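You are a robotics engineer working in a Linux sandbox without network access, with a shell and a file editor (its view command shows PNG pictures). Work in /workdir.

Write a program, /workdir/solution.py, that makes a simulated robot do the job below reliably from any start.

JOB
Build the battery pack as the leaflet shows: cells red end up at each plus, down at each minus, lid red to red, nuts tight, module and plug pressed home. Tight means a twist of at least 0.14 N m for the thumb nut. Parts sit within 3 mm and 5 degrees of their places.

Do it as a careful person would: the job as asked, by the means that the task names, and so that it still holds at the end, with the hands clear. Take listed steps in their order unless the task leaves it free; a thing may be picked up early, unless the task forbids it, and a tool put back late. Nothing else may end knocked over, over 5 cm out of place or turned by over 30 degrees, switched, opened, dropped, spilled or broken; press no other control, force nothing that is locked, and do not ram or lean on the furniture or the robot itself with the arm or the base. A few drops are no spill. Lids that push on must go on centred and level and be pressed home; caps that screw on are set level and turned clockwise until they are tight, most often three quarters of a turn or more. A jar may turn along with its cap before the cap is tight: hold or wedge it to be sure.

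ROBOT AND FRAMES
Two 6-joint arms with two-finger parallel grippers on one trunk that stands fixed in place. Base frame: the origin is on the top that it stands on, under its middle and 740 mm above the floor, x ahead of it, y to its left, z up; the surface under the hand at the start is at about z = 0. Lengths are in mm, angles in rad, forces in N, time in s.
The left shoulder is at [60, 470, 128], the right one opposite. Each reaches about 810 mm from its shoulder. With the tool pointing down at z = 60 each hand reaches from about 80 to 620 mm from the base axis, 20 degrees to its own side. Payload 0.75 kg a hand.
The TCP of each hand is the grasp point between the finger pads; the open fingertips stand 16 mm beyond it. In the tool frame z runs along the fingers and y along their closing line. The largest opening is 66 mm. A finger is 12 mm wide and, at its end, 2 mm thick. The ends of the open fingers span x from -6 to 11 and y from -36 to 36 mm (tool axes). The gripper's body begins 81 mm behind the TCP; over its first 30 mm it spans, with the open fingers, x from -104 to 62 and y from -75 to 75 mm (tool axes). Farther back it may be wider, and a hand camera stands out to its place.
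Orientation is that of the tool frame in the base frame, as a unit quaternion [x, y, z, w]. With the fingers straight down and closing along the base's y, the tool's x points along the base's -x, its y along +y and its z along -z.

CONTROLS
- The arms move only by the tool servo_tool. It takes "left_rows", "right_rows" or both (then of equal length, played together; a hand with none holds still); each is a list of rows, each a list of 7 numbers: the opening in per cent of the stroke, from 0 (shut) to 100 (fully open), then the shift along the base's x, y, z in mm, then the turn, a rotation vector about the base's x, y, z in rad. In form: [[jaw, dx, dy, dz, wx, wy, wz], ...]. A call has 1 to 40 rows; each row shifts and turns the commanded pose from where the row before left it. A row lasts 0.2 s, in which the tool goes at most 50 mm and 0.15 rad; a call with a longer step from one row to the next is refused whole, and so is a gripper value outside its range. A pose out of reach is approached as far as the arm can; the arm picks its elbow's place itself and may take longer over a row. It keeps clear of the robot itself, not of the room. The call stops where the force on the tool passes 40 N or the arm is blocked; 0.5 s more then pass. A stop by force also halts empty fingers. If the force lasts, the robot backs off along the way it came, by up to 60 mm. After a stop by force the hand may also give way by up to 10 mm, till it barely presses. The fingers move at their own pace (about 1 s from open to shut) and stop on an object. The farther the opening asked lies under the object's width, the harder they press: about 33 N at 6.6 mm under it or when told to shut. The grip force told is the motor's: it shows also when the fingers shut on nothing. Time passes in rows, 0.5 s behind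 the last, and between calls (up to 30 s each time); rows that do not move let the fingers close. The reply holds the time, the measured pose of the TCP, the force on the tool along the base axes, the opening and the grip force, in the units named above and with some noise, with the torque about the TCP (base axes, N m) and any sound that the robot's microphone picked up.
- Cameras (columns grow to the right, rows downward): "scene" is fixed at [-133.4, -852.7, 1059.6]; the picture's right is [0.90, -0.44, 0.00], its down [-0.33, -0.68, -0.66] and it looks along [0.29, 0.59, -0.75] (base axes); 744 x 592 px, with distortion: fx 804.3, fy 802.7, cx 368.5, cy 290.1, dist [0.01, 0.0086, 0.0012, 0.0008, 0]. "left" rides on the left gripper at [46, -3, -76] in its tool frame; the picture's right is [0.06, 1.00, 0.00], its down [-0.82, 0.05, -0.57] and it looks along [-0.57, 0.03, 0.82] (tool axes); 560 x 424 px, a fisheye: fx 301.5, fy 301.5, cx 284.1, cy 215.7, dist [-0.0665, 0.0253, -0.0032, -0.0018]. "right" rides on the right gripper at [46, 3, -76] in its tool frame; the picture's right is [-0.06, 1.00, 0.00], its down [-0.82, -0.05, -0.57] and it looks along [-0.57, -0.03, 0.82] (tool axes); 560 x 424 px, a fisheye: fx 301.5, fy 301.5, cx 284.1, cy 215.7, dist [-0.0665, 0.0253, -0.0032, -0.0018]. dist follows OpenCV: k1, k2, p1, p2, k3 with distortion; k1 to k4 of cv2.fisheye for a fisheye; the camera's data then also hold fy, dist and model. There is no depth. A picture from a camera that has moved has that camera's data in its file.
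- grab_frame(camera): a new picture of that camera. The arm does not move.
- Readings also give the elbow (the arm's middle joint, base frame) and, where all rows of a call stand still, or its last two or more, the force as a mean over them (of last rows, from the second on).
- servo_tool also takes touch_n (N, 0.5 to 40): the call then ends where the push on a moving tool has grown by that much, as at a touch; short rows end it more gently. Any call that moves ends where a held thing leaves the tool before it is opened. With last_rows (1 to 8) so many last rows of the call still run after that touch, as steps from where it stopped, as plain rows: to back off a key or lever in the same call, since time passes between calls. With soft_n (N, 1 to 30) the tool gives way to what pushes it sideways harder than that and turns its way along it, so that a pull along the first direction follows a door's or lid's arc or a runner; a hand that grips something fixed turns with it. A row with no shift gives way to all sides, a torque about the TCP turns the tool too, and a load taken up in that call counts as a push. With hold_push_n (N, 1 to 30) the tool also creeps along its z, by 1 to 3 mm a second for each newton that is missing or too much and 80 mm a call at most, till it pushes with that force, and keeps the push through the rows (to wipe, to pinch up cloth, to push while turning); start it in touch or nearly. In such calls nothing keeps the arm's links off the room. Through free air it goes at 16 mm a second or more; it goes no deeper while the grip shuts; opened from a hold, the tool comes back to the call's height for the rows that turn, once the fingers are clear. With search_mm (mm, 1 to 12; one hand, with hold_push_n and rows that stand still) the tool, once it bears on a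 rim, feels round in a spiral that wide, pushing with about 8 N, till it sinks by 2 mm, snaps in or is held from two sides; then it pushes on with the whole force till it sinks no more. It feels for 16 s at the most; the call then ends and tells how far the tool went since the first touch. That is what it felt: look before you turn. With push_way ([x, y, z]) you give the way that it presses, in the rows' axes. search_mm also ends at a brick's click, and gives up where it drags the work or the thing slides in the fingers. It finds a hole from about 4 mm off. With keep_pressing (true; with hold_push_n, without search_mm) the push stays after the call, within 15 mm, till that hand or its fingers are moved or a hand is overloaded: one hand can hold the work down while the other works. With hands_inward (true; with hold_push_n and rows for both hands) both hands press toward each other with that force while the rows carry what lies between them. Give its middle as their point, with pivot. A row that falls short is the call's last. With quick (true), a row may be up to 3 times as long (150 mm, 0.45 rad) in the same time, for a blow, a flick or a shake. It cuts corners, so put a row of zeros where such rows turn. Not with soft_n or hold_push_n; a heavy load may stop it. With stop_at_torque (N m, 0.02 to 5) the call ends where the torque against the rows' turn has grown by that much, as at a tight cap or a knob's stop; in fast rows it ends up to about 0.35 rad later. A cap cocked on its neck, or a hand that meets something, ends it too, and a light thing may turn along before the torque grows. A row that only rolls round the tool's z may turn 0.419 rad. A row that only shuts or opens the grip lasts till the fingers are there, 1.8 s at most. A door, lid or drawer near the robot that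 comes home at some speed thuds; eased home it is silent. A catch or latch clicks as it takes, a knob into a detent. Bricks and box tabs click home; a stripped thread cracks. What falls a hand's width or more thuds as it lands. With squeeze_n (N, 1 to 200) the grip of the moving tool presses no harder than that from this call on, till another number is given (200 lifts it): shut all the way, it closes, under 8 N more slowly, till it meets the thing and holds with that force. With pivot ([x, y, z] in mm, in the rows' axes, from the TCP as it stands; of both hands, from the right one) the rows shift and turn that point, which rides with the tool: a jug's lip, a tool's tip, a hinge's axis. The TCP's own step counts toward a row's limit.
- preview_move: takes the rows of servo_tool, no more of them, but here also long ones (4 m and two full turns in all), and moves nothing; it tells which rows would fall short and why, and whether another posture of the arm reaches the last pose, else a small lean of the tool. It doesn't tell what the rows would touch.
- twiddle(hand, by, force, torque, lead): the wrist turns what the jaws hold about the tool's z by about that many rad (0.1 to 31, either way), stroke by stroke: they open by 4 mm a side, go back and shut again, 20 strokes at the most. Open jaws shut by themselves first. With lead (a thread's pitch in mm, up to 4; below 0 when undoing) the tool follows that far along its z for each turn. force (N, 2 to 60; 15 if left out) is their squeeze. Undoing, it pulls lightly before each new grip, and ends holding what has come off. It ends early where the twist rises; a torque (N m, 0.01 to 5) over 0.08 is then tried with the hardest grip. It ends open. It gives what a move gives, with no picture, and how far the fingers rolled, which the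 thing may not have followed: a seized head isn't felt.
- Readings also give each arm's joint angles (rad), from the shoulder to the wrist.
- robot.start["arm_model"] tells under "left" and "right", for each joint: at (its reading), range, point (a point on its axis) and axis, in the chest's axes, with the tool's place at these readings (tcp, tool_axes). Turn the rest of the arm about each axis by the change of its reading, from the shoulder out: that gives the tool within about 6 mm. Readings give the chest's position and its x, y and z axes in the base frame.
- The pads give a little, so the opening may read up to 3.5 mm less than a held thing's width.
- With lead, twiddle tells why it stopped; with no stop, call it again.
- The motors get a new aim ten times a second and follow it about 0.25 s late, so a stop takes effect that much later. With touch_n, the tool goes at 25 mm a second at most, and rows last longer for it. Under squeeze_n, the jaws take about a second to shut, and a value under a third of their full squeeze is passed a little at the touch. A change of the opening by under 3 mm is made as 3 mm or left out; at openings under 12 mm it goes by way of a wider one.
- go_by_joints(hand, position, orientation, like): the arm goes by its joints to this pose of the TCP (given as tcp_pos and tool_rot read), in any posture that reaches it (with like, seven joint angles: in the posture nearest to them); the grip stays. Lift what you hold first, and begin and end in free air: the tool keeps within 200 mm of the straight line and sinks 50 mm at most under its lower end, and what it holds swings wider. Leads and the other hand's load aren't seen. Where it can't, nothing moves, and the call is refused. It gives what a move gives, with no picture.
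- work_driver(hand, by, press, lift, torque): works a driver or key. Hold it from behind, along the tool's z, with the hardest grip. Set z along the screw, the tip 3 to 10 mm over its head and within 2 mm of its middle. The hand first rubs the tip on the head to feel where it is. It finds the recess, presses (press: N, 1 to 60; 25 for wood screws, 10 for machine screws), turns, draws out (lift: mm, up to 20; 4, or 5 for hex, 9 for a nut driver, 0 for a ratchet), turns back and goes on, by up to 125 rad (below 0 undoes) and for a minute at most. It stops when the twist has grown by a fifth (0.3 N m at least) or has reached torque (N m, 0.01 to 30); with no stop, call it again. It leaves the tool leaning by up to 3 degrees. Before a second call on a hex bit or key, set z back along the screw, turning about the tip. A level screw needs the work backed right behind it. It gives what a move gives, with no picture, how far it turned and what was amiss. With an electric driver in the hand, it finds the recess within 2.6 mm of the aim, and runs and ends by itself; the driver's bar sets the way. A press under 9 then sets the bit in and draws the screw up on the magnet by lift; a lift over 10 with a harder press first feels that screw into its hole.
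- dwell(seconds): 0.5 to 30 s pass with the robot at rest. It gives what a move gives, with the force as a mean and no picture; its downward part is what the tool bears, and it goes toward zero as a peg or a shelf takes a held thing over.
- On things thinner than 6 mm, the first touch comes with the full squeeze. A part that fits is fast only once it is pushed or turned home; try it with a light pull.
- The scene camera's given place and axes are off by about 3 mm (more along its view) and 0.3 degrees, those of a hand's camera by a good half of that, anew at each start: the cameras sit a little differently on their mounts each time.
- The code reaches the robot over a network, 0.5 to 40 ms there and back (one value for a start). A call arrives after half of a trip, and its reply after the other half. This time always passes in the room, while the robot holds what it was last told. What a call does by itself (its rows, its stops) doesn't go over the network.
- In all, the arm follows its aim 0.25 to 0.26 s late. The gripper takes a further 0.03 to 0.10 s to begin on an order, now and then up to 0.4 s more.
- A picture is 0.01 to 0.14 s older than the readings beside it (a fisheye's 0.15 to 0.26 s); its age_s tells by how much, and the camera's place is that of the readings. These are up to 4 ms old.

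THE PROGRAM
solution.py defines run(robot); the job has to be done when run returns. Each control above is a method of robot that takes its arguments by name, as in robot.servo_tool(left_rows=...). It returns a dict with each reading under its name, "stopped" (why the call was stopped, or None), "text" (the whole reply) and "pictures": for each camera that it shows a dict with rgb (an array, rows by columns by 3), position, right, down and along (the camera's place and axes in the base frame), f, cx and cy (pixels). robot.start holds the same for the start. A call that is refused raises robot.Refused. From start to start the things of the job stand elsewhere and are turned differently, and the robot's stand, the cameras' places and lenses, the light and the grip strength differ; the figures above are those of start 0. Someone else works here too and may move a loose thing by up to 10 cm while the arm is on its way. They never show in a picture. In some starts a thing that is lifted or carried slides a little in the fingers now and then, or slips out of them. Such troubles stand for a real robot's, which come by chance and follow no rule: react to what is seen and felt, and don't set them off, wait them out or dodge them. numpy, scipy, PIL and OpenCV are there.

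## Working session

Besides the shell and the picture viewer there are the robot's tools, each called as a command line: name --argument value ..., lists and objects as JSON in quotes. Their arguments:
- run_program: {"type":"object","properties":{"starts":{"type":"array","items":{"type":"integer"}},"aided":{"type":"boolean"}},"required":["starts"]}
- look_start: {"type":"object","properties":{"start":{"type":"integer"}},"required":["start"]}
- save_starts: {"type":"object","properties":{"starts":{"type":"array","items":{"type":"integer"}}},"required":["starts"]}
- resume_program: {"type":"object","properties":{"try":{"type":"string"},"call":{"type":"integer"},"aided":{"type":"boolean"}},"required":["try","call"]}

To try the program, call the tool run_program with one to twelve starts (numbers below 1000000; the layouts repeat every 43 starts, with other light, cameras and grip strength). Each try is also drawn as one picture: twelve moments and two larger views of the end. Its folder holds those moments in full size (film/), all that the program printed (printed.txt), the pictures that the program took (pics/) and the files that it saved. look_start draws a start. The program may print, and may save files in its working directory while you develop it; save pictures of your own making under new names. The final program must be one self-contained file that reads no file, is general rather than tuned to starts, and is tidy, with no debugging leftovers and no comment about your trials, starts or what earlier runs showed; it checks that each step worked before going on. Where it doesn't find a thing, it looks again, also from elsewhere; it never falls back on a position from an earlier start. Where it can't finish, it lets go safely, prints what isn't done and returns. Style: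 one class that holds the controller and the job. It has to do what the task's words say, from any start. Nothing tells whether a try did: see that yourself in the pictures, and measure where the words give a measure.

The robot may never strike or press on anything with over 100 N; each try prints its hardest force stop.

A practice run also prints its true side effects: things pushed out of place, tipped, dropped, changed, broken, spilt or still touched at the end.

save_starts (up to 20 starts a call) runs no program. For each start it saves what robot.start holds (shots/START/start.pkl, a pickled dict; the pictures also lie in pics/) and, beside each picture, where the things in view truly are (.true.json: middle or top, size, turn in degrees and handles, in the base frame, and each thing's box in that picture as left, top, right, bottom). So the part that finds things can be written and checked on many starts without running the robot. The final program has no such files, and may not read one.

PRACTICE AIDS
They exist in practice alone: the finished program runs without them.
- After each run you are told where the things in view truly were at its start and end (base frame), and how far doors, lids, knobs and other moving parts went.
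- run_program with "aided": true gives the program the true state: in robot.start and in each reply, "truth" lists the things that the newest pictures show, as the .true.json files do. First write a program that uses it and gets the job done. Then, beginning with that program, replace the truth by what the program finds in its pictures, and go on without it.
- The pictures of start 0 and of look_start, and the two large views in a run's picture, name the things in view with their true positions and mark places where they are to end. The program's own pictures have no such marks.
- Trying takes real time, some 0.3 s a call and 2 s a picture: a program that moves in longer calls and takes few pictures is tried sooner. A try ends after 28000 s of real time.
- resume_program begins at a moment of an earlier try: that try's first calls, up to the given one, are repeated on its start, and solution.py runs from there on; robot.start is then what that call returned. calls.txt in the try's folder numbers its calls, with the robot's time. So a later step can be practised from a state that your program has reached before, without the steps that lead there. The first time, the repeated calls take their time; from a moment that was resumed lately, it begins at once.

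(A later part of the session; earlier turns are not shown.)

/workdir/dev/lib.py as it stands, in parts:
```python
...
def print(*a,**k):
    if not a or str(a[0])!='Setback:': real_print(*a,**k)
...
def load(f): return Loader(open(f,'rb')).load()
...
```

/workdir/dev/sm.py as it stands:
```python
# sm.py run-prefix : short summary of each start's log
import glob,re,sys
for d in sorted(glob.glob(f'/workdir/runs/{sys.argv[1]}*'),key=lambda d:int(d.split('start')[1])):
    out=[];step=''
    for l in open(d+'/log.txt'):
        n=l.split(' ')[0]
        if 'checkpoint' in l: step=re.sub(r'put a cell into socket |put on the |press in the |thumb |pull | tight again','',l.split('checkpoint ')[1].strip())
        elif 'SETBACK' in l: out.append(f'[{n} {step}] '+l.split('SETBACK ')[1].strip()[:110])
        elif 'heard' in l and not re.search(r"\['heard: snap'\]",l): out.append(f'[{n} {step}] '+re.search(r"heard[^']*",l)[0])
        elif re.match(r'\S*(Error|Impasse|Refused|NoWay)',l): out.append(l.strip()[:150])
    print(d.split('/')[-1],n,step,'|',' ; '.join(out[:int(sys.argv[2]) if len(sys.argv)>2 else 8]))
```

run_program --starts '[154,155,156,157,158,159,160,161,162,163,164,165]'

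```text
start 154: the program ran to its end; ended at 1290 s after 636 calls; force stops 0; side effects: none; picture: runs/056_start154/film.png
truly, at the start (base frame, mm): cell cradle middle [256.0, 32.0, 45.0], turned -107.0 degrees; teal cell middle [191.0, 212.0, 38.0], turned -97.0 degrees; teal cell middle [155.0, 255.0, 38.0], turned -47.0 degrees; teal cell middle [147.0, 179.0, 38.0], turned 3.0 degrees; teal cell middle [151.0, 217.0, 38.0], turned 53.0 degrees; teal cell middle [360.0, 323.0, 9.0], turned 67.0 degrees; teal cell middle [186.0, 175.0, 38.0], turned 153.0 degrees; yellow cell spacer middle [141.0, -41.0, 6.0], turned -95.0 degrees; contact lid middle [242.0, -209.0, 10.0], turned -96.0 degrees; thumb nut middle [379.0, 16.0, 8.0], turned 91.0 degrees; thumb nut middle [335.0, -138.0, 8.0], turned -81.0 degrees; blue protection module middle [375.0, 389.0, 9.0], turned 83.0 degrees; orange link plug middle [341.0, -206.0, 6.0], turned -87.0 degrees; battery pack leaflet middle [519.0, 40.0, 133.0], turned -91.0 degrees; cell stand middle [171.0, 215.0, 10.0], turned -97.0 degrees
truly, at the end (base frame, mm): cell cradle middle [255.0, 32.0, 45.0], turned -107.0 degrees; teal cell middle [259.0, 42.0, 42.0], turned 133.0 degrees; teal cell middle [239.0, -20.0, 42.0], turned -88.0 degrees; teal cell middle [272.0, 84.0, 42.0], turned 38.0 degrees; teal cell middle [252.0, 21.0, 42.0], turned 42.0 degrees; teal cell middle [245.0, 0.0, 42.0], turned 168.0 degrees; teal cell middle [265.0, 63.0, 42.0], turned 112.0 degrees; yellow cell spacer middle [255.0, 32.0, 69.0], turned -108.0 degrees; contact lid middle [255.0, 33.0, 84.0], turned -107.0 degrees; thumb nut middle [279.0, 108.0, 93.0], turned 144.0 degrees; thumb nut middle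 [232.0, -43.0, 93.0], turned -111.0 degrees; blue protection module middle [262.0, 54.0, 96.0], turned -107.0 degrees; orange link plug middle [244.0, -2.0, 102.0], turned 72.0 degrees; cell stand middle [171.0, 215.0, 10.0], turned -97.0 degrees
1 setbacks; real 925 s

start 155: the program ran to its end; ended at 1423 s after 677 calls; force stops 0; side effects: none; picture: runs/056_start155/film.png
truly, at the start (base frame, mm): cell cradle middle [262.0, 80.0, 45.0], turned 179.0 degrees; teal cell middle [321.0, 200.0, 38.0], turned -102.0 degrees; teal cell middle [290.0, 245.0, 38.0], turned -52.0 degrees; teal cell middle [274.0, 171.0, 38.0], turned -2.0 degrees; teal cell middle [282.0, 208.0, 38.0], turned 48.0 degrees; teal cell middle [397.0, 306.0, 9.0], turned 180.0 degrees; teal cell middle [313.0, 162.0, 38.0], turned 148.0 degrees; yellow cell spacer middle [90.0, -101.0, 6.0], turned -102.0 degrees; contact lid middle [239.0, -195.0, 10.0], turned -94.0 degrees; thumb nut middle [300.0, -16.0, 8.0], turned 17.0 degrees; thumb nut middle [315.0, -200.0, 8.0], turned 90.0 degrees; blue protection module middle [307.0, 316.0, 9.0], turned -78.0 degrees; orange link plug middle [425.0, -236.0, 6.0], turned 93.0 degrees; cell stand middle [301.0, 204.0, 10.0], turned -102.0 degrees; battery pack leaflet middle [528.0, 24.0, 133.0], turned -90.0 degrees
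truly, at the end (base frame, mm): cell cradle middle [262.0, 82.0, 45.0], turned 179.0 degrees; yellow cell spacer middle [263.0, 82.0, 69.0], turned 179.0 degrees; contact lid middle [262.0, 82.0, 84.0], turned 180.0 degrees; thumb nut middle [341.0, 81.0, 93.0], turned 7.0 degrees; thumb nut middle [183.0, 83.0, 93.0], turned 62.0 degrees; blue protection module middle [284.0, 82.0, 95.0], turned -180.0 degrees; orange link plug middle [226.0, 82.0, 102.0], turned 1.0 degrees; cell stand middle [301.0, 204.0, 10.0], turned -103.0 degrees
0 setbacks; real 957 s

start 156: the program ran to its end; ended at 1309 s after 632 calls; force stops 0; side effects: none; picture: runs/056_start156/film.png
truly, at the start (base frame, mm): cell cradle middle [288.0, -29.0, 45.0], turned 180.0 degrees; teal cell middle [174.0, 117.0, 38.0], turned -100.0 degrees; teal cell middle [141.0, 162.0, 38.0], turned -50.0 degrees; teal cell middle [128.0, 87.0, 38.0], turned 0.0 degrees; teal cell middle [134.0, 124.0, 38.0], turned 50.0 degrees; teal cell middle [374.0, 146.0, 9.0], turned 87.0 degrees; teal cell middle [167.0, 80.0, 38.0], turned 150.0 degrees; yellow cell spacer middle [100.0, -179.0, 6.0], turned -112.0 degrees; contact lid middle [268.0, -353.0, 10.0], turned -68.0 degrees; thumb nut middle [373.0, -200.0, 8.0], turned 56.0 degrees; thumb nut middle [529.0, -290.0, 8.0], turned 10.0 degrees; blue protection module middle [266.0, 221.0, 9.0], turned 28.0 degrees; cell stand middle [154.0, 121.0, 10.0], turned -100.0 degrees; battery pack leaflet middle [528.0, -38.0, 133.0], turned -98.0 degrees
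truly, at the end (base frame, mm): cell cradle middle [288.0, -30.0, 45.0], turned 178.0 degrees; teal cell middle [342.0, -31.0, 42.0], turned 43.0 degrees; teal cell middle [233.0, -28.0, 42.0], turned 18.0 degrees; teal cell middle [299.0, -30.0, 42.0], turned 143.0 degrees; teal cell middle [277.0, -30.0, 42.0], turned 148.0 degrees; teal cell middle [255.0, -29.0, 42.0], turned 179.0 degrees; teal cell middle [321.0, -31.0, 42.0], turned 9.0 degrees; yellow cell spacer middle [288.0, -29.0, 69.0], turned 178.0 degrees; contact lid middle [288.0, -30.0, 84.0], turned 179.0 degrees; thumb nut middle [367.0, -32.0, 93.0], turned -96.0 degrees; thumb nut middle [209.0, -28.0, 93.0], turned 142.0 degrees; blue protection module middle [310.0, -31.0, 95.0], turned 178.0 degrees; orange link plug middle [252.0, -29.0, 102.0], turned 177.0 degrees; cell stand middle [154.0, 121.0, 10.0], turned -100.0 degrees
0 setbacks; real 931 s

start 157: the program ran to its end; ended at 1296 s after 643 calls; force stops 0; side effects: none; picture: runs/056_start157/film.png
truly, at the start (base frame, mm): cell cradle middle [267.0, 36.0, 45.0], turned 102.0 degrees; teal cell middle [225.0, 226.0, 38.0], turned -88.0 degrees; teal cell middle [184.0, 262.0, 38.0], turned -38.0 degrees; teal cell middle [186.0, 186.0, 38.0], turned 12.0 degrees; teal cell middle [185.0, 224.0, 38.0], turned 62.0 degrees; teal cell middle [348.0, 247.0, 9.0], turned 65.0 degrees; teal cell middle [226.0, 188.0, 38.0], turned 162.0 degrees; yellow cell spacer middle [108.0, -153.0, 6.0], turned -99.0 degrees; contact lid middle [243.0, -182.0, 10.0], turned -57.0 degrees; thumb nut middle [420.0, -82.0, 8.0], turned -11.0 degrees; thumb nut middle [342.0, -193.0, 8.0], turned 152.0 degrees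; blue protection module middle [205.0, 406.0, 9.0], turned -119.0 degrees; orange link plug middle [460.0, -278.0, 6.0], turned 172.0 degrees; cell stand middle [205.0, 225.0, 10.0], turned -88.0 degrees; battery pack leaflet middle [559.0, 2.0, 133.0], turned -90.0 degrees
truly, at the end (base frame, mm): cell cradle middle [270.0, 37.0, 45.0], turned 102.0 degrees; teal cell middle [273.0, 26.0, 42.0], turned 157.0 degrees; teal cell middle [259.0, 91.0, 42.0], turned -58.0 degrees; teal cell middle [282.0, -17.0, 42.0], turned 67.0 degrees; teal cell middle [268.0, 47.0, 42.0], turned 72.0 degrees; teal cell middle [263.0, 69.0, 42.0], turned 25.0 degrees; teal cell middle [277.0, 4.0, 42.0], turned 142.0 degrees; yellow cell spacer middle [271.0, 37.0, 69.0], turned -78.0 degrees; contact lid middle [270.0, 37.0, 84.0], turned 102.0 degrees; thumb nut middle [254.0, 114.0, 93.0], turned -150.0 degrees; thumb nut middle [287.0, -40.0, 93.0], turned 102.0 degrees; blue protection module middle [275.0, 16.0, 95.0], turned 102.0 degrees; orange link plug middle [263.0, 73.0, 102.0], turned 103.0 degrees; cell stand middle [205.0, 225.0, 10.0], turned -89.0 degrees
0 setbacks; real 930 s

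start 158: the program ran to its end; ended at 1346 s after 699 calls; force stops 0; side effects: none; picture: runs/056_start158/film.png
truly, at the start (base frame, mm): cell cradle middle [184.0, 6.0, 45.0], turned -115.0 degrees; teal cell middle [274.0, 206.0, 9.0], turned -153.0 degrees; teal cell middle [135.0, 234.0, 38.0], turned -38.0 degrees; teal cell middle [137.0, 158.0, 38.0], turned 12.0 degrees; teal cell middle [136.0, 196.0, 38.0], turned 62.0 degrees; teal cell middle [297.0, 308.0, 9.0], turned 153.0 degrees; teal cell middle [177.0, 159.0, 38.0], turned 162.0 degrees; yellow cell spacer middle [-41.0, -189.0, 6.0], turned 45.0 degrees; contact lid middle [194.0, -231.0, 10.0], turned -84.0 degrees; thumb nut middle [328.0, -130.0, 8.0], turned -127.0 degrees; thumb nut middle [288.0, -240.0, 8.0], turned -77.0 degrees; blue protection module middle [155.0, 296.0, 9.0], turned -97.0 degrees; orange link plug middle [350.0, -254.0, 6.0], turned 142.0 degrees; battery pack leaflet middle [492.0, 26.0, 133.0], turned -94.0 degrees; cell stand middle [156.0, 196.0, 10.0], turned -88.0 degrees
truly, at the end (base frame, mm): cell cradle middle [184.0, 5.0, 45.0], turned -115.0 degrees; teal cell middle [170.0, -25.0, 42.0], turned -17.0 degrees; teal cell middle [161.0, -45.0, 42.0], turned -81.0 degrees; teal cell middle [207.0, 55.0, 42.0], turned 30.0 degrees; teal cell middle [179.0, -5.0, 42.0], turned 35.0 degrees; teal cell middle [189.0, 15.0, 42.0], turned -130.0 degrees; teal cell middle [198.0, 35.0, 42.0], turned 120.0 degrees; yellow cell spacer middle [183.0, 5.0, 69.0], turned 65.0 degrees; contact lid middle [184.0, 6.0, 84.0], turned -115.0 degrees; thumb nut middle [151.0, -67.0, 93.0], turned -145.0 degrees; thumb nut middle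 [217.0, 77.0, 93.0], turned -110.0 degrees; blue protection module middle [193.0, 26.0, 95.0], turned -115.0 degrees; orange link plug middle [169.0, -27.0, 102.0], turned -116.0 degrees; cell stand middle [156.0, 196.0, 10.0], turned -88.0 degrees
0 setbacks; real 1007 s

start 159: the program ran to its end; ended at 1311 s after 647 calls; force stops 0; side effects: none; picture: runs/056_start159/film.png
truly, at the start (base frame, mm): cell cradle middle [289.0, -45.0, 45.0], turned 20.0 degrees; teal cell middle [327.0, 115.0, 9.0], turned 153.0 degrees; teal cell middle [240.0, 153.0, 38.0], turned -40.0 degrees; teal cell middle [240.0, 77.0, 38.0], turned 10.0 degrees; teal cell middle [240.0, 115.0, 38.0], turned 60.0 degrees; teal cell middle [125.0, 191.0, 9.0], turned -107.0 degrees; teal cell middle [280.0, 77.0, 38.0], turned 160.0 degrees; yellow cell spacer middle [61.0, -146.0, 6.0], turned -121.0 degrees; contact lid middle [242.0, -343.0, 10.0], turned -89.0 degrees; thumb nut middle [221.0, -210.0, 8.0], turned 171.0 degrees; thumb nut middle [264.0, -203.0, 8.0], turned -98.0 degrees; blue protection module middle [179.0, 273.0, 9.0], turned 128.0 degrees; orange link plug middle [440.0, -365.0, 6.0], turned 46.0 degrees; cell stand middle [260.0, 115.0, 10.0], turned -90.0 degrees; battery pack leaflet middle [531.0, -51.0, 133.0], turned -92.0 degrees
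truly, at the end (base frame, mm): cell cradle middle [293.0, -62.0, 45.0], turned 10.0 degrees; teal cell middle [282.0, -64.0, 42.0], turned 25.0 degrees; teal cell middle [347.0, -53.0, 42.0], turned -159.0 degrees; teal cell middle [238.0, -71.0, 42.0], turned 154.0 degrees; teal cell middle [303.0, -60.0, 42.0], turned -21.0 degrees; teal cell middle [325.0, -57.0, 42.0], turned 107.0 degrees; teal cell middle [260.0, -68.0, 42.0], turned 49.0 degrees; yellow cell spacer middle [292.0, -63.0, 69.0], turned -170.0 degrees; contact lid middle [293.0, -63.0, 84.0], turned 10.0 degrees; thumb nut middle [370.0, -49.0, 93.0], turned -141.0 degrees; thumb nut middle [215.0, -76.0, 93.0], turned -87.0 degrees; blue protection module middle [271.0, -67.0, 95.0], turned 10.0 degrees; orange link plug middle [328.0, -57.0, 102.0], turned -171.0 degrees; cell stand middle [259.0, 116.0, 10.0], turned -90.0 degrees
0 setbacks; real 931 s

start 160: the program ran to its end; ended at 1299 s after 652 calls; force stops 0; side effects: none; picture: runs/056_start160/film.png
truly, at the start (base frame, mm): cell cradle middle [222.0, 0.0, 45.0], turned 178.0 degrees; teal cell middle [328.0, 310.0, 38.0], turned -84.0 degrees; teal cell middle [284.0, 343.0, 38.0], turned -34.0 degrees; teal cell middle [292.0, 268.0, 38.0], turned 16.0 degrees; teal cell middle [288.0, 306.0, 38.0], turned 66.0 degrees; teal cell middle [350.0, 398.0, 9.0], turned 130.0 degrees; teal cell middle [332.0, 272.0, 38.0], turned 166.0 degrees; yellow cell spacer middle [132.0, 126.0, 6.0], turned 7.0 degrees; contact lid middle [228.0, -176.0, 10.0], turned 116.0 degrees; thumb nut middle [316.0, -71.0, 8.0], turned -78.0 degrees; thumb nut middle [316.0, -202.0, 8.0], turned -132.0 degrees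; blue protection module middle [213.0, 401.0, 9.0], turned -55.0 degrees; orange link plug middle [279.0, -313.0, 6.0], turned -8.0 degrees; cell stand middle [308.0, 308.0, 10.0], turned -84.0 degrees; battery pack leaflet middle [545.0, 41.0, 133.0], turned -89.0 degrees
truly, at the end (base frame, mm): cell cradle middle [222.0, 6.0, 45.0], turned 179.0 degrees; teal cell middle [277.0, 6.0, 42.0], turned -136.0 degrees; teal cell middle [168.0, 7.0, 42.0], turned -11.0 degrees; teal cell middle [233.0, 6.0, 42.0], turned 146.0 degrees; teal cell middle [212.0, 6.0, 42.0], turned 149.0 degrees; teal cell middle [190.0, 6.0, 42.0], turned 69.0 degrees; teal cell middle [256.0, 6.0, 42.0], turned -156.0 degrees; yellow cell spacer middle [223.0, 6.0, 69.0], turned -1.0 degrees; contact lid middle [223.0, 7.0, 84.0], turned 179.0 degrees; thumb nut middle [143.0, 7.0, 93.0], turned 15.0 degrees; thumb nut middle [301.0, 5.0, 93.0], turned -171.0 degrees; blue protection module middle [244.0, 7.0, 95.0], turned 179.0 degrees; orange link plug middle [187.0, 8.0, 103.0], turned -180.0 degrees; cell stand middle [308.0, 308.0, 10.0], turned -84.0 degrees
0 setbacks; real 993 s

start 161: the program ran to its end; ended at 1353 s after 692 calls; force stops 0; side effects: none; picture: runs/056_start161/film.png
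truly, at the start (base frame, mm): cell cradle middle [176.0, 81.0, 45.0], turned 111.0 degrees; teal cell middle [355.0, 262.0, 38.0], turned -58.0 degrees; teal cell middle [301.0, 273.0, 38.0], turned -8.0 degrees; teal cell middle [341.0, 209.0, 38.0], turned 42.0 degrees; teal cell middle [321.0, 241.0, 38.0], turned 92.0 degrees; teal cell middle [206.0, 261.0, 9.0], turned 161.0 degrees; teal cell middle [375.0, 230.0, 38.0], turned -168.0 degrees; yellow cell spacer middle [190.0, -213.0, 6.0], turned 111.0 degrees; contact lid middle [294.0, -189.0, 10.0], turned -103.0 degrees; thumb nut middle [276.0, -37.0, 8.0], turned 36.0 degrees; thumb nut middle [364.0, -16.0, 8.0], turned -106.0 degrees; blue protection module middle [296.0, 399.0, 9.0], turned 170.0 degrees; orange link plug middle [414.0, -276.0, 6.0], turned -157.0 degrees; cell stand middle [338.0, 252.0, 10.0], turned -58.0 degrees; battery pack leaflet middle [559.0, 116.0, 133.0], turned -97.0 degrees
truly, at the end (base frame, mm): cell cradle middle [175.0, 82.0, 45.0], turned 111.0 degrees; teal cell middle [179.0, 72.0, 42.0], turned 161.0 degrees; teal cell middle [155.0, 133.0, 42.0], turned -35.0 degrees; teal cell middle [195.0, 31.0, 42.0], turned 75.0 degrees; teal cell middle [171.0, 92.0, 42.0], turned 81.0 degrees; teal cell middle [163.0, 113.0, 42.0], turned 10.0 degrees; teal cell middle [187.0, 51.0, 42.0], turned 166.0 degrees; yellow cell spacer middle [175.0, 82.0, 69.0], turned -69.0 degrees; contact lid middle [176.0, 82.0, 84.0], turned 111.0 degrees; thumb nut middle [146.0, 155.0, 93.0], turned -38.0 degrees; thumb nut middle [204.0, 8.0, 93.0], turned -123.0 degrees; blue protection module middle [184.0, 62.0, 95.0], turned 111.0 degrees; orange link plug middle [162.0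, 116.0, 102.0], turned 112.0 degrees; cell stand middle [339.0, 252.0, 10.0], turned -58.0 degrees
0 setbacks; real 952 s

start 162: the program ran to its end; ended at 1400 s after 693 calls; force stops 0; side effects: none; picture: runs/056_start162/film.png
truly, at the start (base frame, mm): cell cradle middle [136.0, 75.0, 45.0], turned -96.0 degrees; teal cell middle [181.0, 270.0, 38.0], turned -84.0 degrees; teal cell middle [137.0, 304.0, 38.0], turned -34.0 degrees; teal cell middle [145.0, 228.0, 38.0], turned 16.0 degrees; teal cell middle [141.0, 266.0, 38.0], turned 66.0 degrees; teal cell middle [266.0, 334.0, 9.0], turned 104.0 degrees; teal cell middle [185.0, 232.0, 38.0], turned 166.0 degrees; yellow cell spacer middle [55.0, -157.0, 6.0], turned -148.0 degrees; contact lid middle [250.0, -59.0, 10.0], turned -94.0 degrees; thumb nut middle [343.0, -69.0, 8.0], turned -172.0 degrees; thumb nut middle [334.0, -138.0, 8.0], turned -2.0 degrees; blue protection module middle [272.0, 428.0, 9.0], turned 127.0 degrees; orange link plug middle [309.0, -189.0, 6.0], turned -126.0 degrees; battery pack leaflet middle [502.0, 84.0, 133.0], turned -81.0 degrees; cell stand middle [161.0, 268.0, 10.0], turned -84.0 degrees
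truly, at the end (base frame, mm): cell cradle middle [138.0, 74.0, 45.0], turned -96.0 degrees; teal cell middle [138.0, 85.0, 42.0], turned 154.0 degrees; teal cell middle [131.0, 19.0, 42.0], turned -61.0 degrees; teal cell middle [143.0, 128.0, 42.0], turned 49.0 degrees; teal cell middle [136.0, 64.0, 42.0], turned 53.0 degrees; teal cell middle [133.0, 41.0, 42.0], turned -20.0 degrees; teal cell middle [141.0, 107.0, 42.0], turned 123.0 degrees; yellow cell spacer middle [137.0, 75.0, 69.0], turned -97.0 degrees; contact lid middle [137.0, 74.0, 84.0], turned -96.0 degrees; thumb nut middle [146.0, 153.0, 93.0], turned 122.0 degrees; thumb nut middle [129.0, -4.0, 93.0], turned -19.0 degrees; blue protection module middle [139.0, 97.0, 95.0], turned -96.0 degrees; orange link plug middle [133.0, 39.0, 102.0], turned -97.0 degrees; cell stand middle [161.0, 269.0, 10.0], turned -85.0 degrees
1 setbacks; real 1003 s

start 163: the program ran to its end; ended at 1390 s after 697 calls; force stops 0; side effects: none; picture: runs/056_start163/film.png
truly, at the start (base frame, mm): cell cradle middle [179.0, 27.0, 45.0], turned 63.0 degrees; teal cell middle [168.0, 217.0, 38.0], turned -86.0 degrees; teal cell middle [125.0, 252.0, 38.0], turned -36.0 degrees; teal cell middle [131.0, 176.0, 38.0], turned 14.0 degrees; teal cell middle [128.0, 214.0, 38.0], turned 64.0 degrees; teal cell middle [160.0, 318.0, 9.0], turned 53.0 degrees; teal cell middle [171.0, 179.0, 38.0], turned 164.0 degrees; yellow cell spacer middle [164.0, -196.0, 6.0], turned 60.0 degrees; contact lid middle [312.0, -247.0, 10.0], turned -100.0 degrees; thumb nut middle [400.0, -125.0, 8.0], turned 157.0 degrees; thumb nut middle [412.0, -242.0, 8.0], turned -148.0 degrees; blue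 protection module middle [262.0, 282.0, 9.0], turned -117.0 degrees; orange link plug middle [515.0, -266.0, 6.0], turned -53.0 degrees; battery pack leaflet middle [551.0, 27.0, 133.0], turned -92.0 degrees; cell stand middle [148.0, 215.0, 10.0], turned -86.0 degrees
truly, at the end (base frame, mm): cell cradle middle [173.0, 26.0, 45.0], turned 67.0 degrees; teal cell middle [169.0, 16.0, 42.0], turned 105.0 degrees; teal cell middle [195.0, 77.0, 42.0], turned -78.0 degrees; teal cell middle [152.0, -24.0, 42.0], turned 34.0 degrees; teal cell middle [178.0, 36.0, 42.0], turned 35.0 degrees; teal cell middle [187.0, 57.0, 42.0], turned -13.0 degrees; teal cell middle [161.0, -4.0, 42.0], turned 122.0 degrees; yellow cell spacer middle [174.0, 26.0, 69.0], turned 67.0 degrees; contact lid middle [174.0, 27.0, 84.0], turned 67.0 degrees; thumb nut middle [205.0, 99.0, 93.0], turned 4.0 degrees; thumb nut middle [142.0, -46.0, 93.0], turned -127.0 degrees; blue protection module middle [165.0, 7.0, 95.0], turned 67.0 degrees; orange link plug middle [188.0, 59.0, 102.0], turned -113.0 degrees; cell stand middle [148.0, 216.0, 10.0], turned -85.0 degrees
1 setbacks; real 1007 s

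start 164: the program ran to its end; ended at 1415 s after 729 calls; force stops 0; side effects: none; picture: runs/056_start164/film.png
truly, at the start (base frame, mm): cell cradle middle [230.0, 5.0, 45.0], turned -14.0 degrees; teal cell middle [350.0, 176.0, 38.0], turned -120.0 degrees; teal cell middle [335.0, 228.0, 38.0], turned -70.0 degrees; teal cell middle [297.0, 163.0, 38.0], turned -20.0 degrees; teal cell middle [316.0, 196.0, 38.0], turned 30.0 degrees; teal cell middle [159.0, 294.0, 9.0], turned -136.0 degrees; teal cell middle [331.0, 143.0, 38.0], turned 130.0 degrees; yellow cell spacer middle [207.0, -227.0, 6.0], turned 107.0 degrees; contact lid middle [289.0, -245.0, 10.0], turned -90.0 degrees; thumb nut middle [339.0, -158.0, 8.0], turned -36.0 degrees; thumb nut middle [206.0, -93.0, 8.0], turned -92.0 degrees; blue protection module middle [253.0, 384.0, 9.0], turned 11.0 degrees; orange link plug middle [339.0, -108.0, 6.0], turned -165.0 degrees; cell stand middle [333.0, 186.0, 10.0], turned -120.0 degrees; battery pack leaflet middle [530.0, 46.0, 133.0], turned -93.0 degrees
truly, at the end (base frame, mm): cell cradle middle [231.0, 8.0, 45.0], turned -16.0 degrees; yellow cell spacer middle [231.0, 7.0, 69.0], turned -16.0 degrees; contact lid middle [231.0, 7.0, 84.0], turned -16.0 degrees; thumb nut middle [155.0, 29.0, 93.0], turned -110.0 degrees; thumb nut middle [307.0, -14.0, 93.0], turned -101.0 degrees; blue protection module middle [209.0, 13.0, 95.0], turned -16.0 degrees; orange link plug middle [266.0, -3.0, 102.0], turned 165.0 degrees; cell stand middle [333.0, 186.0, 10.0], turned -120.0 degrees
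1 setbacks; real 1013 s

start 165: the program ran to its end; ended at 929 s after 492 calls; force stops 0; side effects: pack nut is still touched; picture: runs/056_start165/film.png
truly, at the start (base frame, mm): cell cradle middle [204.0, 34.0, 45.0], turned -40.0 degrees; teal cell middle [221.0, 259.0, 38.0], turned -82.0 degrees; teal cell middle [176.0, 291.0, 38.0], turned -32.0 degrees; teal cell middle [186.0, 216.0, 38.0], turned 18.0 degrees; teal cell middle [181.0, 253.0, 38.0], turned 68.0 degrees; teal cell middle [360.0, 214.0, 9.0], turned 15.0 degrees; teal cell middle [226.0, 221.0, 38.0], turned 168.0 degrees; yellow cell spacer middle [58.0, -153.0, 6.0], turned -122.0 degrees; contact lid middle [257.0, -234.0, 10.0], turned -88.0 degrees; thumb nut middle [398.0, -70.0, 8.0], turned 42.0 degrees; thumb nut middle [401.0, -215.0, 8.0], turned -130.0 degrees; blue protection module middle [432.0, 377.0, 9.0], turned 173.0 degrees; orange link plug middle [354.0, -351.0, 6.0], turned -4.0 degrees; cell stand middle [201.0, 256.0, 10.0], turned -82.0 degrees; battery pack leaflet middle [559.0, -3.0, 133.0], turned -99.0 degrees
truly, at the end (base frame, mm): cell cradle middle [209.0, 28.0, 45.0], turned -39.0 degrees; teal cell middle [201.0, 35.0, 43.0], turned 171.0 degrees; teal cell middle [251.0, -7.0, 43.0], turned -21.0 degrees; teal cell middle [167.0, 63.0, 43.0], turned 89.0 degrees; teal cell middle [217.0, 21.0, 43.0], turned 110.0 degrees; teal cell middle [234.0, 7.0, 43.0], turned 38.0 degrees; teal cell middle [183.0, 49.0, 43.0], turned 179.0 degrees; yellow cell spacer middle [208.0, 29.0, 69.0], turned -40.0 degrees; contact lid middle [209.0, 29.0, 85.0], turned -40.0 degrees; thumb nut middle [145.0, 79.0, 106.0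], turned -136.0 degrees; thumb nut middle [401.0, -215.0, 8.0], turned -130.0 degrees; blue protection module middle [432.0, 377.0, 9.0], turned 173.0 degrees; orange link plug middle [354.0, -351.0, 6.0], turned -4.0 degrees; cell stand middle [201.0, 256.0, 10.0], turned -82.0 degrees; battery pack leaflet middle [559.0, -3.0, 133.0], turned -99.0 degrees
Can't go on: Impasse('too many setbacks in a row')
Not done: clear the hands
Not done: set on thumb nut 1
Not done: tighten thumb nut 1
Not done: set on thumb nut 2
Not done: tighten thumb nut 2
Not done: press in the module
Not done: press in the plug
4 setbacks; real 603 s
```

```bash
cd /workdir/dev; python sm.py 056; awk '/checkpoint set on thumb nut 1/{f=1} f' ../runs/056_start165/log.txt | cut -c1-260 | head -120
```

```text
056_start154 635 end | [259 lid] the lid is not where it was
056_start155 676 end | 
056_start156 631 end | 
056_start157 642 end | 
056_start158 698 end | 
056_start159 645 end | 
056_start160 651 end | 
056_start161 690 end | 
056_start162 692 end | [226 spacer] the right arm was stopped: stopped in row 8 (right hand): the held thing left the tool; the commanded pose is 
056_start163 696 end | [433 set on nut 2] the nut is not where it was
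056_start164 728 end | [269 lid] the lid doesn't go into its place
056_start165 492 set on nut 1 | [105 1] the cell doesn't go into its place ; [384 lid] the lid is not where it was ; [475 set on nut 1] out of the right arm's reach ; [484 set on nut 1] out of the right arm's reach
433 == checkpoint set on thumb nut 1
436    fit r 1.5mm 0.33deg cr0:0.74 st1:0.97 sp8:0.90 li9:0.55 0.4s
436    fit r 0.7mm 0.09deg cr0:0.74 st1:0.98 sp8:0.91 li9:0.57 0.2s
436   seen nu10 0.00 0.07 235 NOT None
436   spot r nu10 True 1.00 [403. -69.   0.] None
436    fit r 0.8mm 0.11deg cr0:0.74 st1:0.98 sp8:0.91 li9:0.60 nu10:0.48 0.2s
436 == checkpoint set on thumb nut 1
438    fit r 0.6mm 0.08deg cr0:0.63 st1:0.87 sp8:0.93 li9:0.71 0.3s
438    fit r 0.2mm 0.04deg cr0:0.65 st1:0.87 sp8:0.93 li9:0.71 nu11:0.03 0.2s
438   seen nu11 0.03 0.07 474 NOT None
438   spot r nu11 False 0.22
438    fit r 0.2mm 0.05deg cr0:0.64 st1:0.87 sp8:0.93 li9:0.74 0.2s
438 == checkpoint set on thumb nut 1
441    fit s 0.1mm 0.02deg cr0:0.50 st1:0.93 sp8:0.97 li9:0.51 nu10:0.86 nu11:0.03 mo12:0.43 0.2s
441   seen nu11 0.03 0.08 221 NOT None
441   spot s nu11 False 0.22
441    fit s 0.1mm 0.02deg cr0:0.50 st1:0.93 sp8:0.97 li9:0.53 nu10:0.86 mo12:0.43 0.3s
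443    fit r 0.6mm 0.05deg cr0:0.63 st1:0.96 ce3:0.90 sp8:0.88 li9:0.81 nu10:0.85 0.2s
443    fit r 0.1mm 0.01deg cr0:0.64 st1:1.00 ce3:0.89 sp8:0.89 li9:0.82 nu10:0.85 nu11:0.05 0.2s
443   seen nu11 0.05 0.07 338 NOT None
443   spot r nu11 False 0.22
443    fit r 0.1mm 0.01deg cr0:0.63 st1:0.96 ce3:0.89 sp8:0.89 li9:0.84 nu10:0.85 0.1s
445    fit r 0.5mm 0.16deg cr0:0.84 sp8:0.90 li9:0.72 0.3s
445    fit r 0.3mm 0.07deg cr0:0.84 sp8:0.91 li9:0.71 nu11:0.03 0.4s
445   seen nu11 0.03 0.10 741 NOT None
445   spot r nu11 False 0.22
445    fit r 0.2mm 0.06deg cr0:0.84 sp8:0.91 li9:0.73 0.4s
447    fit r 0.3mm 0.54deg cr0:0.58 st1:0.86 sp8:0.97 li9:0.73 pl13:0.74 0.3s
447    fit r 0.1mm 0.04deg cr0:0.58 st1:0.87 sp8:0.96 li9:0.72 pl13:0.76 0.3s
447   seen nu11 0.00 0.04 190 hidden None
447    fit r 0.7mm 0.04deg cr0:0.58 st1:0.87 sp8:0.96 li9:0.73 nu11:1.00 pl13:0.79 0.2s
447   try_out nu11 tilt 0 1.00 []
447    fit r 0.4mm 0.04deg cr0:0.58 st1:0.87 sp8:0.96 li9:0.73 nu11:0.50 pl13:0.79 0.2s
447   try_out nu11 tilt 60 0.50 []
447    fit r 0.8mm 0.02deg cr0:0.58 st1:0.87 sp8:0.96 li9:0.73 nu11:0.61 pl13:0.79 0.2s
447   try_out nu11 tilt 90 0.61 []
447    fit r 0.4mm 0.05deg cr0:0.58 st1:0.87 sp8:0.96 li9:0.73 nu11:0.72 pl13:0.79 0.2s
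447   try_out nu11 tilt 180 0.72 []
447   spot r nu11 True 0.98 [ 408. -216.    0.] None
447    fit r 0.1mm 0.03deg cr0:0.58 st1:0.87 sp8:0.96 li9:0.73 nu11:1.00 pl13:0.82 0.2s
449    fit r 1.0mm 0.29deg cr0:0.67 st1:0.64 li9:0.87 nu10:0.81 0.1s
449    fit r 0.3mm 0.12deg cr0:0.67 st1:0.64 li9:1.00 nu10:0.88 0.1s
449   seen nu11 0.00 0.00 0 hidden None
449    fit r 1.7mm 0.19deg cr0:0.66 st1:0.65 li9:0.93 nu10:0.93 nu11:0.84 0.2s
449   try_out nu11 tilt 0 0.84 []
449    fit r 1.6mm 0.17deg cr0:0.66 st1:0.65 li9:0.93 nu10:0.90 nu11:0.60 0.2s
449   try_out nu11 tilt 60 0.60 []
449    fit r 1.6mm 0.15deg cr0:0.67 st1:0.65 li9:0.93 nu10:0.90 nu11:0.55 0.2s
449   try_out nu11 tilt 90 0.55 []
449    fit r 1.0mm 0.13deg cr0:0.67 st1:0.65 li9:0.94 nu10:0.90 nu11:0.34 0.2s
449   try_out nu11 tilt 180 0.34 []
449   spot r nu11 True 0.97 [ 408. -212.    0.] None
449    fit r 1.2mm 0.19deg cr0:0.66 st1:0.65 li9:0.93 nu10:0.93 nu11:0.84 0.1s
449 == checkpoint set on thumb nut 1
449   choose nu10 right -1.0 0.50 direct
452    fit r 0.5mm 0.26deg cr0:0.75 nu10:0.90 0.1s
452   seen nu10 0.90 0.89 1398
454    fit r 0.4mm 0.03deg cr0:0.63 nu10:0.85 0.1s
454   seen nu10 0.85 0.85 2306
456   nudge [-1.3  0.9  1.5] F [1. 0. 2.] w 31.9
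457   nudge [-0.9  1.1  0.1] F [-0.  0.  1.] w 31.9
458   set_jaw F [-2. -1.  5.] w 19.3
460    fit r 0.2mm 0.06deg cr0:0.65 nu10:0.97 0.1s
460   seen nu10 0.97 0.80 3071
463    fit r 0.7mm 0.49deg cr0:0.92 sp8:0.45 li9:0.52 nu10:0.88 0.4s
463   seen nu10 0.88 0.78 3093
463   seen cr0 0.92 0.93 9386
465    fit r 0.2mm 0.10deg cr0:0.92 sp8:0.88 li9:0.54 nu10:0.74 0.4s
465   seen nu10 0.74 0.77 3103
465    fit r 0.0mm 0.00deg cr0:0.93 sp8:0.88 li9:0.54 nu10:0.77 0.4s
465   seen nu10 0.77 0.77 3108
465   seen cr0 0.93 0.91 12072
467   nudge [ 1.5 -0.4  1.2] F [2. 6. 2.] w 19.3
468   nudge [ 0.4  1.  -0.3] F [1. 3. 1.] w 19.3
469   nudge [ 0.2  0.4 -2.3] F [2. 8. 5.] w 19.3
470   nudge [-0.   0.1  1. ] F [-2. -8. -2.] w 19.3
471   nudge [-0.3 -0.1 -0.3] F [2. 7. 5.] w 19.3
472   nudge [-0.3  0.   2.2] F [1. 7. 6.] w 19.3
474    fit r 0.3mm 0.29deg cr0:0.88 sp8:0.94 li9:0.54 nu10:0.65 0.4s
474   seen nu10 0.65 0.83 3099
474    fit r 0.0mm 0.00deg cr0:0.88 sp8:0.94 li9:0.54 nu10:0.70 0.4s
474   seen nu10 0.70 0.83 3060
474   seen cr0 0.88 0.91 14121
475   thread False  [1.1 9.6]
475 SETBACK out of the right arm's reach
476 ! go_by_joints [] None
477 ! go_by_joints [] None
478 ! go_by_joints [] None
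479 ! go_by_joints [] None
480 ! go_by_joints [] None
481 ! go_by_joints [] None
482 ! go_by_joints [] None
483 ! go_by_joints [] None
484 ! go_by_joints [] None
484 SETBACK out of the right arm's reach
485 ! go_by_joints [] None
486 ! go_by_joints [] None
487 ! go_by_joints [] None
488 ! go_by_joints [] None
489 ! go_by_joints [] None
490 ! go_by_joints [] None
491 ! go_by_joints [] None
492 ! go_by_joints [] None
```

View /workdir/runs/056_start165/film.png

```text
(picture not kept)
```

```bash
cd /workdir/dev; cat src/55_motion.py src/40_arm.py; python - <<'E'
from lib import *
L=load('../runs/056_start165/calls.pkl')
for c in L:
    if c[0] in (463,471,472,473,475,476,477,492): print(c[0],c[1],{k:np.round(v,2) if k!='hand' else v for k,v in c[2].items()} if c[1]!='grab_frame' and c[0]>474 else '',c[3].get('right_tcp_pos'),c[3].get('right_joint angles'),c[3].get('right_force'),c[3]['text'][:200] if c[0]>474 else '')
E
```

```text
    # ------------------------------------------------------------ moving

    def call(self, control, **arguments):
        reply = getattr(self.robot, control)(**arguments)
        self.clock = reply["clock"]
        self.snaps += any(line.startswith("heard") and "snap" in line for line in reply["text"].splitlines())
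        for hand in self.hands:
            axes = Rotation.from_quat(reply[hand.name + "_tool_rot"]).as_matrix()
            joints = solve_joints(pose(reply[hand.name + "_tcp_pos"] - hand.shoulder, axes))
            if length(joints - hand.joints) > 0.004 or hand.name in str(arguments):
                self.set_joints(hand, joints)
            hand.opening, hand.angles = reply[hand.name + "_grip_width"], reply[hand.name + "_joint angles"]
            hand.force, hand.torque = (np.array(reply[hand.name + name]) for name in ("_force", "_torque"))
        return reply

    @staticmethod
    def lose_command(hand):
        """After a stop, the arm's commanded pose is known only roughly."""
        hand.command, hand.bias, hand.way = hand.joints + droop(hand.joints), np.zeros(6), np.zeros(6)

    def get_in_step(self, hand):
        """In free air, commands the arm to where it is, so that the commanded pose is known again."""
        self.lose_command(hand)
        tool = pose(hand.shoulder) @ chain(hand.command)[-1]
        with suppress(self.robot.Refused):
            self.call("go_by_joints", hand=hand.name, position=tool[:3, 3].tolist(), like=list(hand.angles),
                      orientation=Rotation.from_matrix(tool[:3, :3]).as_quat().tolist())

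    def send(self, hand, aims):
        """Commands these joint angles, one a row."""
        for first in range(0, len(aims), 40):
            batch = aims[first:first + 40]
            tools = np.array([chain(joints)[-1] for joints in (hand.command, *batch)])
            turns = Rotation.from_matrix(tools[1:, :3, :3] @ tools[:-1, :3, :3].transpose(0, 2, 1)).as_rotvec()
            rows = np.c_[np.full(len(batch), hand.jaw), np.diff(tools[:, :3, 3], axis=0), turns]
            reply = self.call("servo_tool", **{hand.name + "_rows": rows.tolist()})
            hand.command = batch[-1]
            short = "out of reach" in reply["text"]
            if short:
                hand.barred = np.r_[hand.barred, [hand.joints]]
            if short or reply["stopped"]:
                self.lose_command(hand)
                raise Setback(f"the {hand.name} arm was stopped: {reply['stopped'] or 'out of reach'}")

    def learn_play(self, hand, before, way):
        """In free air a joint that has moved trails its command by all its play, any other by no more than that."""
        slack = hand.command - hand.joints - droop(hand.joints) - hand.bias
        moved = (abs(hand.joints - before) > 0.002) & (way != 0)
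        turned = moved & (way == -hand.way)
        hand.play = (hand.play + 0.1 * turned * (slack * way - hand.play)).clip(0.4 * PLAY, 2.5 * PLAY)
        hand.bias = hand.bias + slack - np.where(moved, way * hand.play, slack.clip(-hand.play, hand.play))
        hand.way = np.where(moved, way, hand.way)
        if length((chain(hand.joints + hand.bias)[-1] - chain(hand.joints)[-1])[:3, 3]) > 24:
            self.lose_command(hand)
            raise Setback(f"the {hand.name} arm falls short of its aim")

    def drive(self, hand, path, speed=180.0, free=True):
        """Takes the joints along a path, leading each by its play."""
        before, points = hand.joints, np.array([hand.joints, *path])
        points = np.concatenate([points[:1], *[np.linspace(a, b, 2 + int(length(b - a) / 0.05))[1:]
                                               for a, b in zip(points, points[1:])]])
        tools = np.array([chain(joints)[-1] for joints in points])
        cost = np.maximum.reduce([length(np.diff(tools[:, :3, 3], axis=0)), 330 * abs(np.diff(points, axis=0)).max(1),
                                  330 * length(np.diff(tools[:, :3, :3], axis=0).reshape(-1, 9)) / np.sqrt(2)])
        done = np.r_[0, np.cumsum(cost + 1e-9)]
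        stops = np.column_stack([np.interp(ramp(done[-1], speed) * done[-1], done, column) for column in points.T])
        ways = np.sign(np.gradient(stops, axis=0)) * (np.ptp(stops, axis=0) > 0.001)
        aims = [stop + droop(stop) + hand.bias + hand.play * way for stop, way in zip(stops, ways)]
        self.send(hand, np.array([*aims, aims[-1]]))
        if free:
            self.learn_play(hand, before, ways[-1])

    def glide(self, hand, tool, speed=60.0, free=True):
        """Moves the tool along a straight line."""
        start = self.where(hand)
        way = untwist(inverse(start) @ tool)
        shares = np.linspace(0, 1, 2 + int(length(way[:3]) / 10))[1:]
        path = self.joints_for(hand, np.array([start @ twist(way * share) for share in shares]))
        if (path < JOINT_LOW - 0.2).any() or (abs(path) > 3.04).any():
            raise Setback(f"out of the {hand.name} arm's reach")
        self.drive(hand, path, speed, free)

    def nudge(self, hand, point, place, speed=25.0, free=True):
        """Brings a point of the tool to a place by a pure shift of the command, which is finer than its turns."""
        before, now = hand.joints, apply(self.where(hand), point)
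        tool, shift = chain(hand.command)[-1], (place - now) @ self.foot(hand)[:3, :3]
        aim, *beside = solve_joints(np.array([pose(shift + step) @ tool for step in (0 * X, X, Y, Z)]))
        centre = aim - droop(before + aim - hand.command) - hand.bias - before
        effect = np.array([apply(self.tool_at(hand, before + (aim - hand.command) / 2 + step), point)
                           for step in 1e-3 * np.r_[np.zeros((1, 6)), np.eye(6)]])
        effect, extra = 1e3 * (effect[1:] - effect[0]), np.zeros(3)
        slack = hand.command - before - droop(before) - hand.bias
        high, low = (hand.play * np.where(side * slack > 0, 1, 0.7) for side in (1, -1))
        for spread in (5, 2, 0.8, 0.3, 0.1):
            tries = extra + spread * self.random.standard_normal((1500, 3))
            pull = centre + tries @ (beside - aim)
            miss = (now + (pull - pull.clip(-low, high)) @ effect - place) * [1, 1, 0.5]
            extra = tries[((miss ** 2).sum(1) + 0.002 * (tries ** 2).sum(1)).argmin()]
        aims = solve_joints(np.array([pose(share * shift + min(1, 2 * share) * extra) @ tool
                                      for share in (*ramp(length(shift), speed)[1:], 1)]))
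        self.send(hand, aims)
        if free:
            self.learn_play(hand, before, np.sign(hand.joints - before))

    def set_jaw(self, hand, opening):
        hand.jaw = float(np.clip(100 * opening / STROKE, 0, 100))
        self.send(hand, np.array([hand.command] * 2))

    def pushing(self, hand, joints, point, force):
        """The command with which the arm stays in this posture while a point of the tool pushes straight down."""
        lever = adjoint(pose(-apply(self.where(hand), point))) @ self.motion(hand)[:, hand.slot][:, :6]
        lead = -force * lever[2] * COMPLIANCE
        return joints + droop(joints) + hand.bias + lead + lead.clip(-hand.play, hand.play)


# ---------------------------------------------------------------- the arms

SHOULDERS = dict(left=np.array([60, 470, 128.1]), right=np.array([60, -470, 128.1]))
JOINT_AXES, LAST_JOINT = (Z, Y, Y, Z, Y, Z), np.eye(6)[5]
LINKS = np.array([[0, 0, 0], [59.55, 0, 300], [0, 0, 200], [0, 0, 100], [0, 0, 104.7], [0, 0, 95]])
UPPER_ARM, FOREARM, HAND = length(LINKS[1]), 300.0, 199.7
ELBOW_OFFSET = np.arctan2(LINKS[1, 0], LINKS[1, 2])
JOINT_LOW, JOINT_HIGH = np.array([[-2.7, -1.5, 0.52, -1.9, 0.3, -2.98], [2.7, 1.17, 2.9, 1.9, 2.14, 2.98]])
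PLAY = np.array([5.5, 10, 6, 1.5, 2, 3]) * 1e-3
MASSES = [(1, (20, 0, 190), 0.8), (2, (0, 0, 180), 1.2), (5, (0, 0, -20), 0.9)]
SOFTNESS = np.array([0, 18, 23, 0, 0, 0]) * 1e-6
COMPLIANCE = np.array([2.6, 2.8, 3.2, 12, 15, 12]) * 1e-6
STROKE = 66.1


def chain(joints):
    """The frames of the six joints and of the tool, from the shoulder."""
    frames, end = [], np.eye(4)
    for axis, angle, link in zip(JOINT_AXES, joints, LINKS):
        frames.append(end @ spin(axis, angle))
        end = frames[-1] @ pose(link)
    return frames + [end]


def solve_joints(tools):
    """Joint angles, elbow up, for tool poses given from the shoulder; out of reach the elbow comes out straight."""
    axes = tools[..., :3, :3]
    wrist = tools[..., :3, 3] - HAND * axes[..., 2]
    swing, out = np.arctan2(wrist[..., 1], wrist[..., 0]), length(wrist[..., :2])
    bend = np.arccos(((length(wrist) ** 2 - UPPER_ARM ** 2 - FOREARM ** 2) / (2 * UPPER_ARM * FOREARM)).clip(-1, 1))
    lean = np.arctan2(out, wrist[..., 2]) - np.arctan2(FOREARM * np.sin(bend), UPPER_ARM + FOREARM * np.cos(bend))
    forearm = Rotation.from_euler("ZY", np.stack([swing, lean + bend], -1).reshape(-1, 2)).as_matrix()
    rest = np.swapaxes(forearm.reshape(axes.shape), -1, -2) @ axes
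    return np.stack([swing, lean - ELBOW_OFFSET, bend + ELBOW_OFFSET, np.arctan2(rest[..., 1, 2], rest[..., 0, 2]),
                     np.arccos(rest[..., 2, 2].clip(-1, 1)), np.arctan2(rest[..., 2, 1], -rest[..., 2, 0])], -1)


def droop(joints):
    """How far each joint must be led against the arm's weight."""
    frames = chain(joints)
    masses = [(apply(frames[i], place), mass) for i, place, mass in MASSES]
    return SOFTNESS * [sum(mass * np.cross(at - frames[j][:3, 3], Z) for at, mass in masses[max(0, min(j - 1, 2)):])
                       @ frames[j][:3, :3] @ JOINT_AXES[j] for j in range(6)]


def ramp(distance, speed):
    """The share of a move that is done after each row, starting and ending gently."""
    return (1 - np.cos(np.linspace(0, np.pi, 3 + int(np.ceil(8 * distance / speed))))) / 2


def finger_balls():
    balls = []
    for z in (14.5, 12, 9, 5.5, 1.5, -3, -8.5, -15, -23, -32, -43, -56):
        back, front = -0.36 * (16 - z), 9.7 + 0.21 * (16 - z)
        inner, outer = 0.1 * (16 - z), min(2.7 + 0.4 * (16 - z), 28)
        radius = (outer - inner) / 2
        balls += [(x, inner + radius, z, radius) for x in np.linspace(back + radius * 0.8, front - radius * 0.8, 4)]
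    return np.array(balls)


FINGER_BALLS = finger_balls()
BODY_BALLS = np.array([(x, y, -97, 22) for x in (-20, 10, 40) for y in (-54, -27, 0, 27, 54)]
                      + [(x, y, z, 24) for x, z in ((-50, -110), (-82, -105), (-85, -135)) for y in (-12, 12)]
                      + [(0, 0, z, 45) for z in (-130, -165, -200, -215)], float)


def hand_balls(opening):
    """Balls that fill the gripper, in the tool's frame: x, y, z and radius."""
    finger = FINGER_BALLS + [0, opening / 2, 0, 0]
    return np.concatenate([finger, finger * [1, -1, 1, 1], BODY_BALLS])


def part_balls(shape):
    """Balls that roughly fill a part."""
    size = shape.high - shape.low
    radius = size.min() / 2
    lines = [np.linspace(low + radius, high - radius, 1 + int(np.ceil((high - low) / radius - 2.1)))
             for low, high in zip(shape.low, shape.high)]
    centres = np.stack(np.meshgrid(*lines), -1).reshape(-1, 3)
    return np.c_[centres, np.full(len(centres), radius)]


TRUNK = [(make_shape([disc(ANY, 0, 0, 49, (0, 45)), disc(ANY, 0, 0, 42, (45, 105))]), np.eye(4)),
         (make_shape([disc(ANY, 0, 0, 28, (0, 560))]), pose((0, 0, 85), turn(-0.38 * Y)))]
ARM_FOOT = make_shape([disc(ANY, 0, 0, 115, (0, 14)), disc(ANY, 0, 0, 75, (14, 170)),
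                       box(ANY, (-215, 0), span(110), (0, 55))])
TRUNK += [(ARM_FOOT, pose(shoulder * (X + Y))) for shoulder in SHOULDERS.values()]
PARKED = np.array([0, -0.35, 1.9, 0, 1.59, 0])
463 grab_frame  None None None 
471 servo_tool  [152.3, 68.0, 110.1] [1.403, 0.909, 0.0, 0.517, -0.007, 1.838, -2.691] [1.7, 7.1, 4.9] 
472 servo_tool  [152.3, 68.1, 110.1] [1.403, 0.906, 0.0, 0.524, -0.007, 1.833, -2.691] [1.4, 7.1, 5.5] 
473 servo_tool  [152.4, 68.2, 110.1] [1.403, 0.906, 0.0, 0.524, -0.007, 1.833, -2.691] [-1.1, -5.5, 7.3] 
475 servo_tool {'right_rows': array([[ 0.  , -1.15,  1.56, 10.15,  0.02, -0.  , -0.01],
       [ 0.  , -0.01, -0.01,  0.86,  0.  ,  0.  , -0.  ],
       [ 0.  , -0.04, -0.05,  2.24,  0.  ,  0.  , -0.  ],
       [ 0.  , -0.06, -0.13,  2.75,  0.  ,  0.  , -0.  ],
       [ 0.  , -0.06, -0.16,  2.21,  0.  ,  0.  , -0.  ],
       [ 0.  , -0.02, -0.07,  0.84,  0.  ,  0.  , -0.  ],
       [ 0.  ,  0.  ,  0.  ,  0.  ,  0.  ,  0.  ,  0.  ]])} [151.9, 66.8, 118.0] [1.403, 0.927, 0.0, 0.459, -0.005, 1.887, -2.684] [-1.7, -8.2, -1.7] clock: 916.5
left_tcp_pos: [311.0, 472.1, 239.0]
left_tool_rot: [0.0, 1.0, 0.003, 0.01]
left_force: [-1.2, 0.2, 0.6]
left_torque: [0.0, -0.02, 0.01]
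left_grip_width: 29.8
left_finger_force: 0.1
left_j
476 go_by_joints {'hand': 'left', 'position': array([312.32, 472.11, 243.95]), 'like': array([-0.  , -0.37,  0.  ,  1.91, -0.01,  1.58, -0.  ]), 'orientation': array([-0.  ,  1.  ,  0.  ,  0.02])} [151.8, 66.8, 118.1] [1.403, 0.927, 0.0, 0.457, -0.005, 1.887, -2.684] [-1.6, -7.5, -1.4] clock: 917.2
left_tcp_pos: [311.0, 472.1, 239.0]
left_tool_rot: [0.0, 1.0, 0.003, 0.01]
left_force: [-0.8, 0.1, -0.9]
left_torque: [0.01, -0.02, 0.01]
left_grip_width: 29.8
left_finger_force: 0.0
left
477 go_by_joints {'hand': 'left', 'position': array([312.42, 472.11, 243.95]), 'like': array([-0.  , -0.37,  0.  ,  1.91, -0.01,  1.58, -0.  ]), 'orientation': array([-0.  ,  1.  ,  0.  ,  0.02])} [151.8, 66.9, 118.1] [1.403, 0.927, 0.0, 0.457, -0.005, 1.887, -2.684] [0.1, -6.9, -1.7] clock: 918.0
left_tcp_pos: [311.0, 472.1, 239.0]
left_tool_rot: [0.0, 1.0, 0.003, 0.01]
left_force: [-0.7, -0.7, 0.2]
left_torque: [-0.02, -0.04, -0.02]
left_grip_width: 29.8
left_finger_force: 0.2
le
492 go_by_joints {'hand': 'left', 'position': array([312.61, 472.  , 244.15]), 'like': array([-0.  , -0.37,  0.  ,  1.91, -0.01,  1.58, -0.  ]), 'orientation': array([-0.  ,  1.  ,  0.  ,  0.02])} [151.1, 67.5, 117.8] [1.405, 0.93, 0.0, 0.452, -0.005, 1.887, -2.683] [-0.5, -3.3, -0.7] clock: 929.2
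left_tcp_pos: [311.2, 472.0, 239.2]
left_tool_rot: [0.0, 1.0, 0.003, 0.01]
left_force: [0.0, 0.1, -1.0]
left_torque: [0.01, -0.02, -0.02]
left_grip_width: 29.8
left_finger_force: 0.1
left
```

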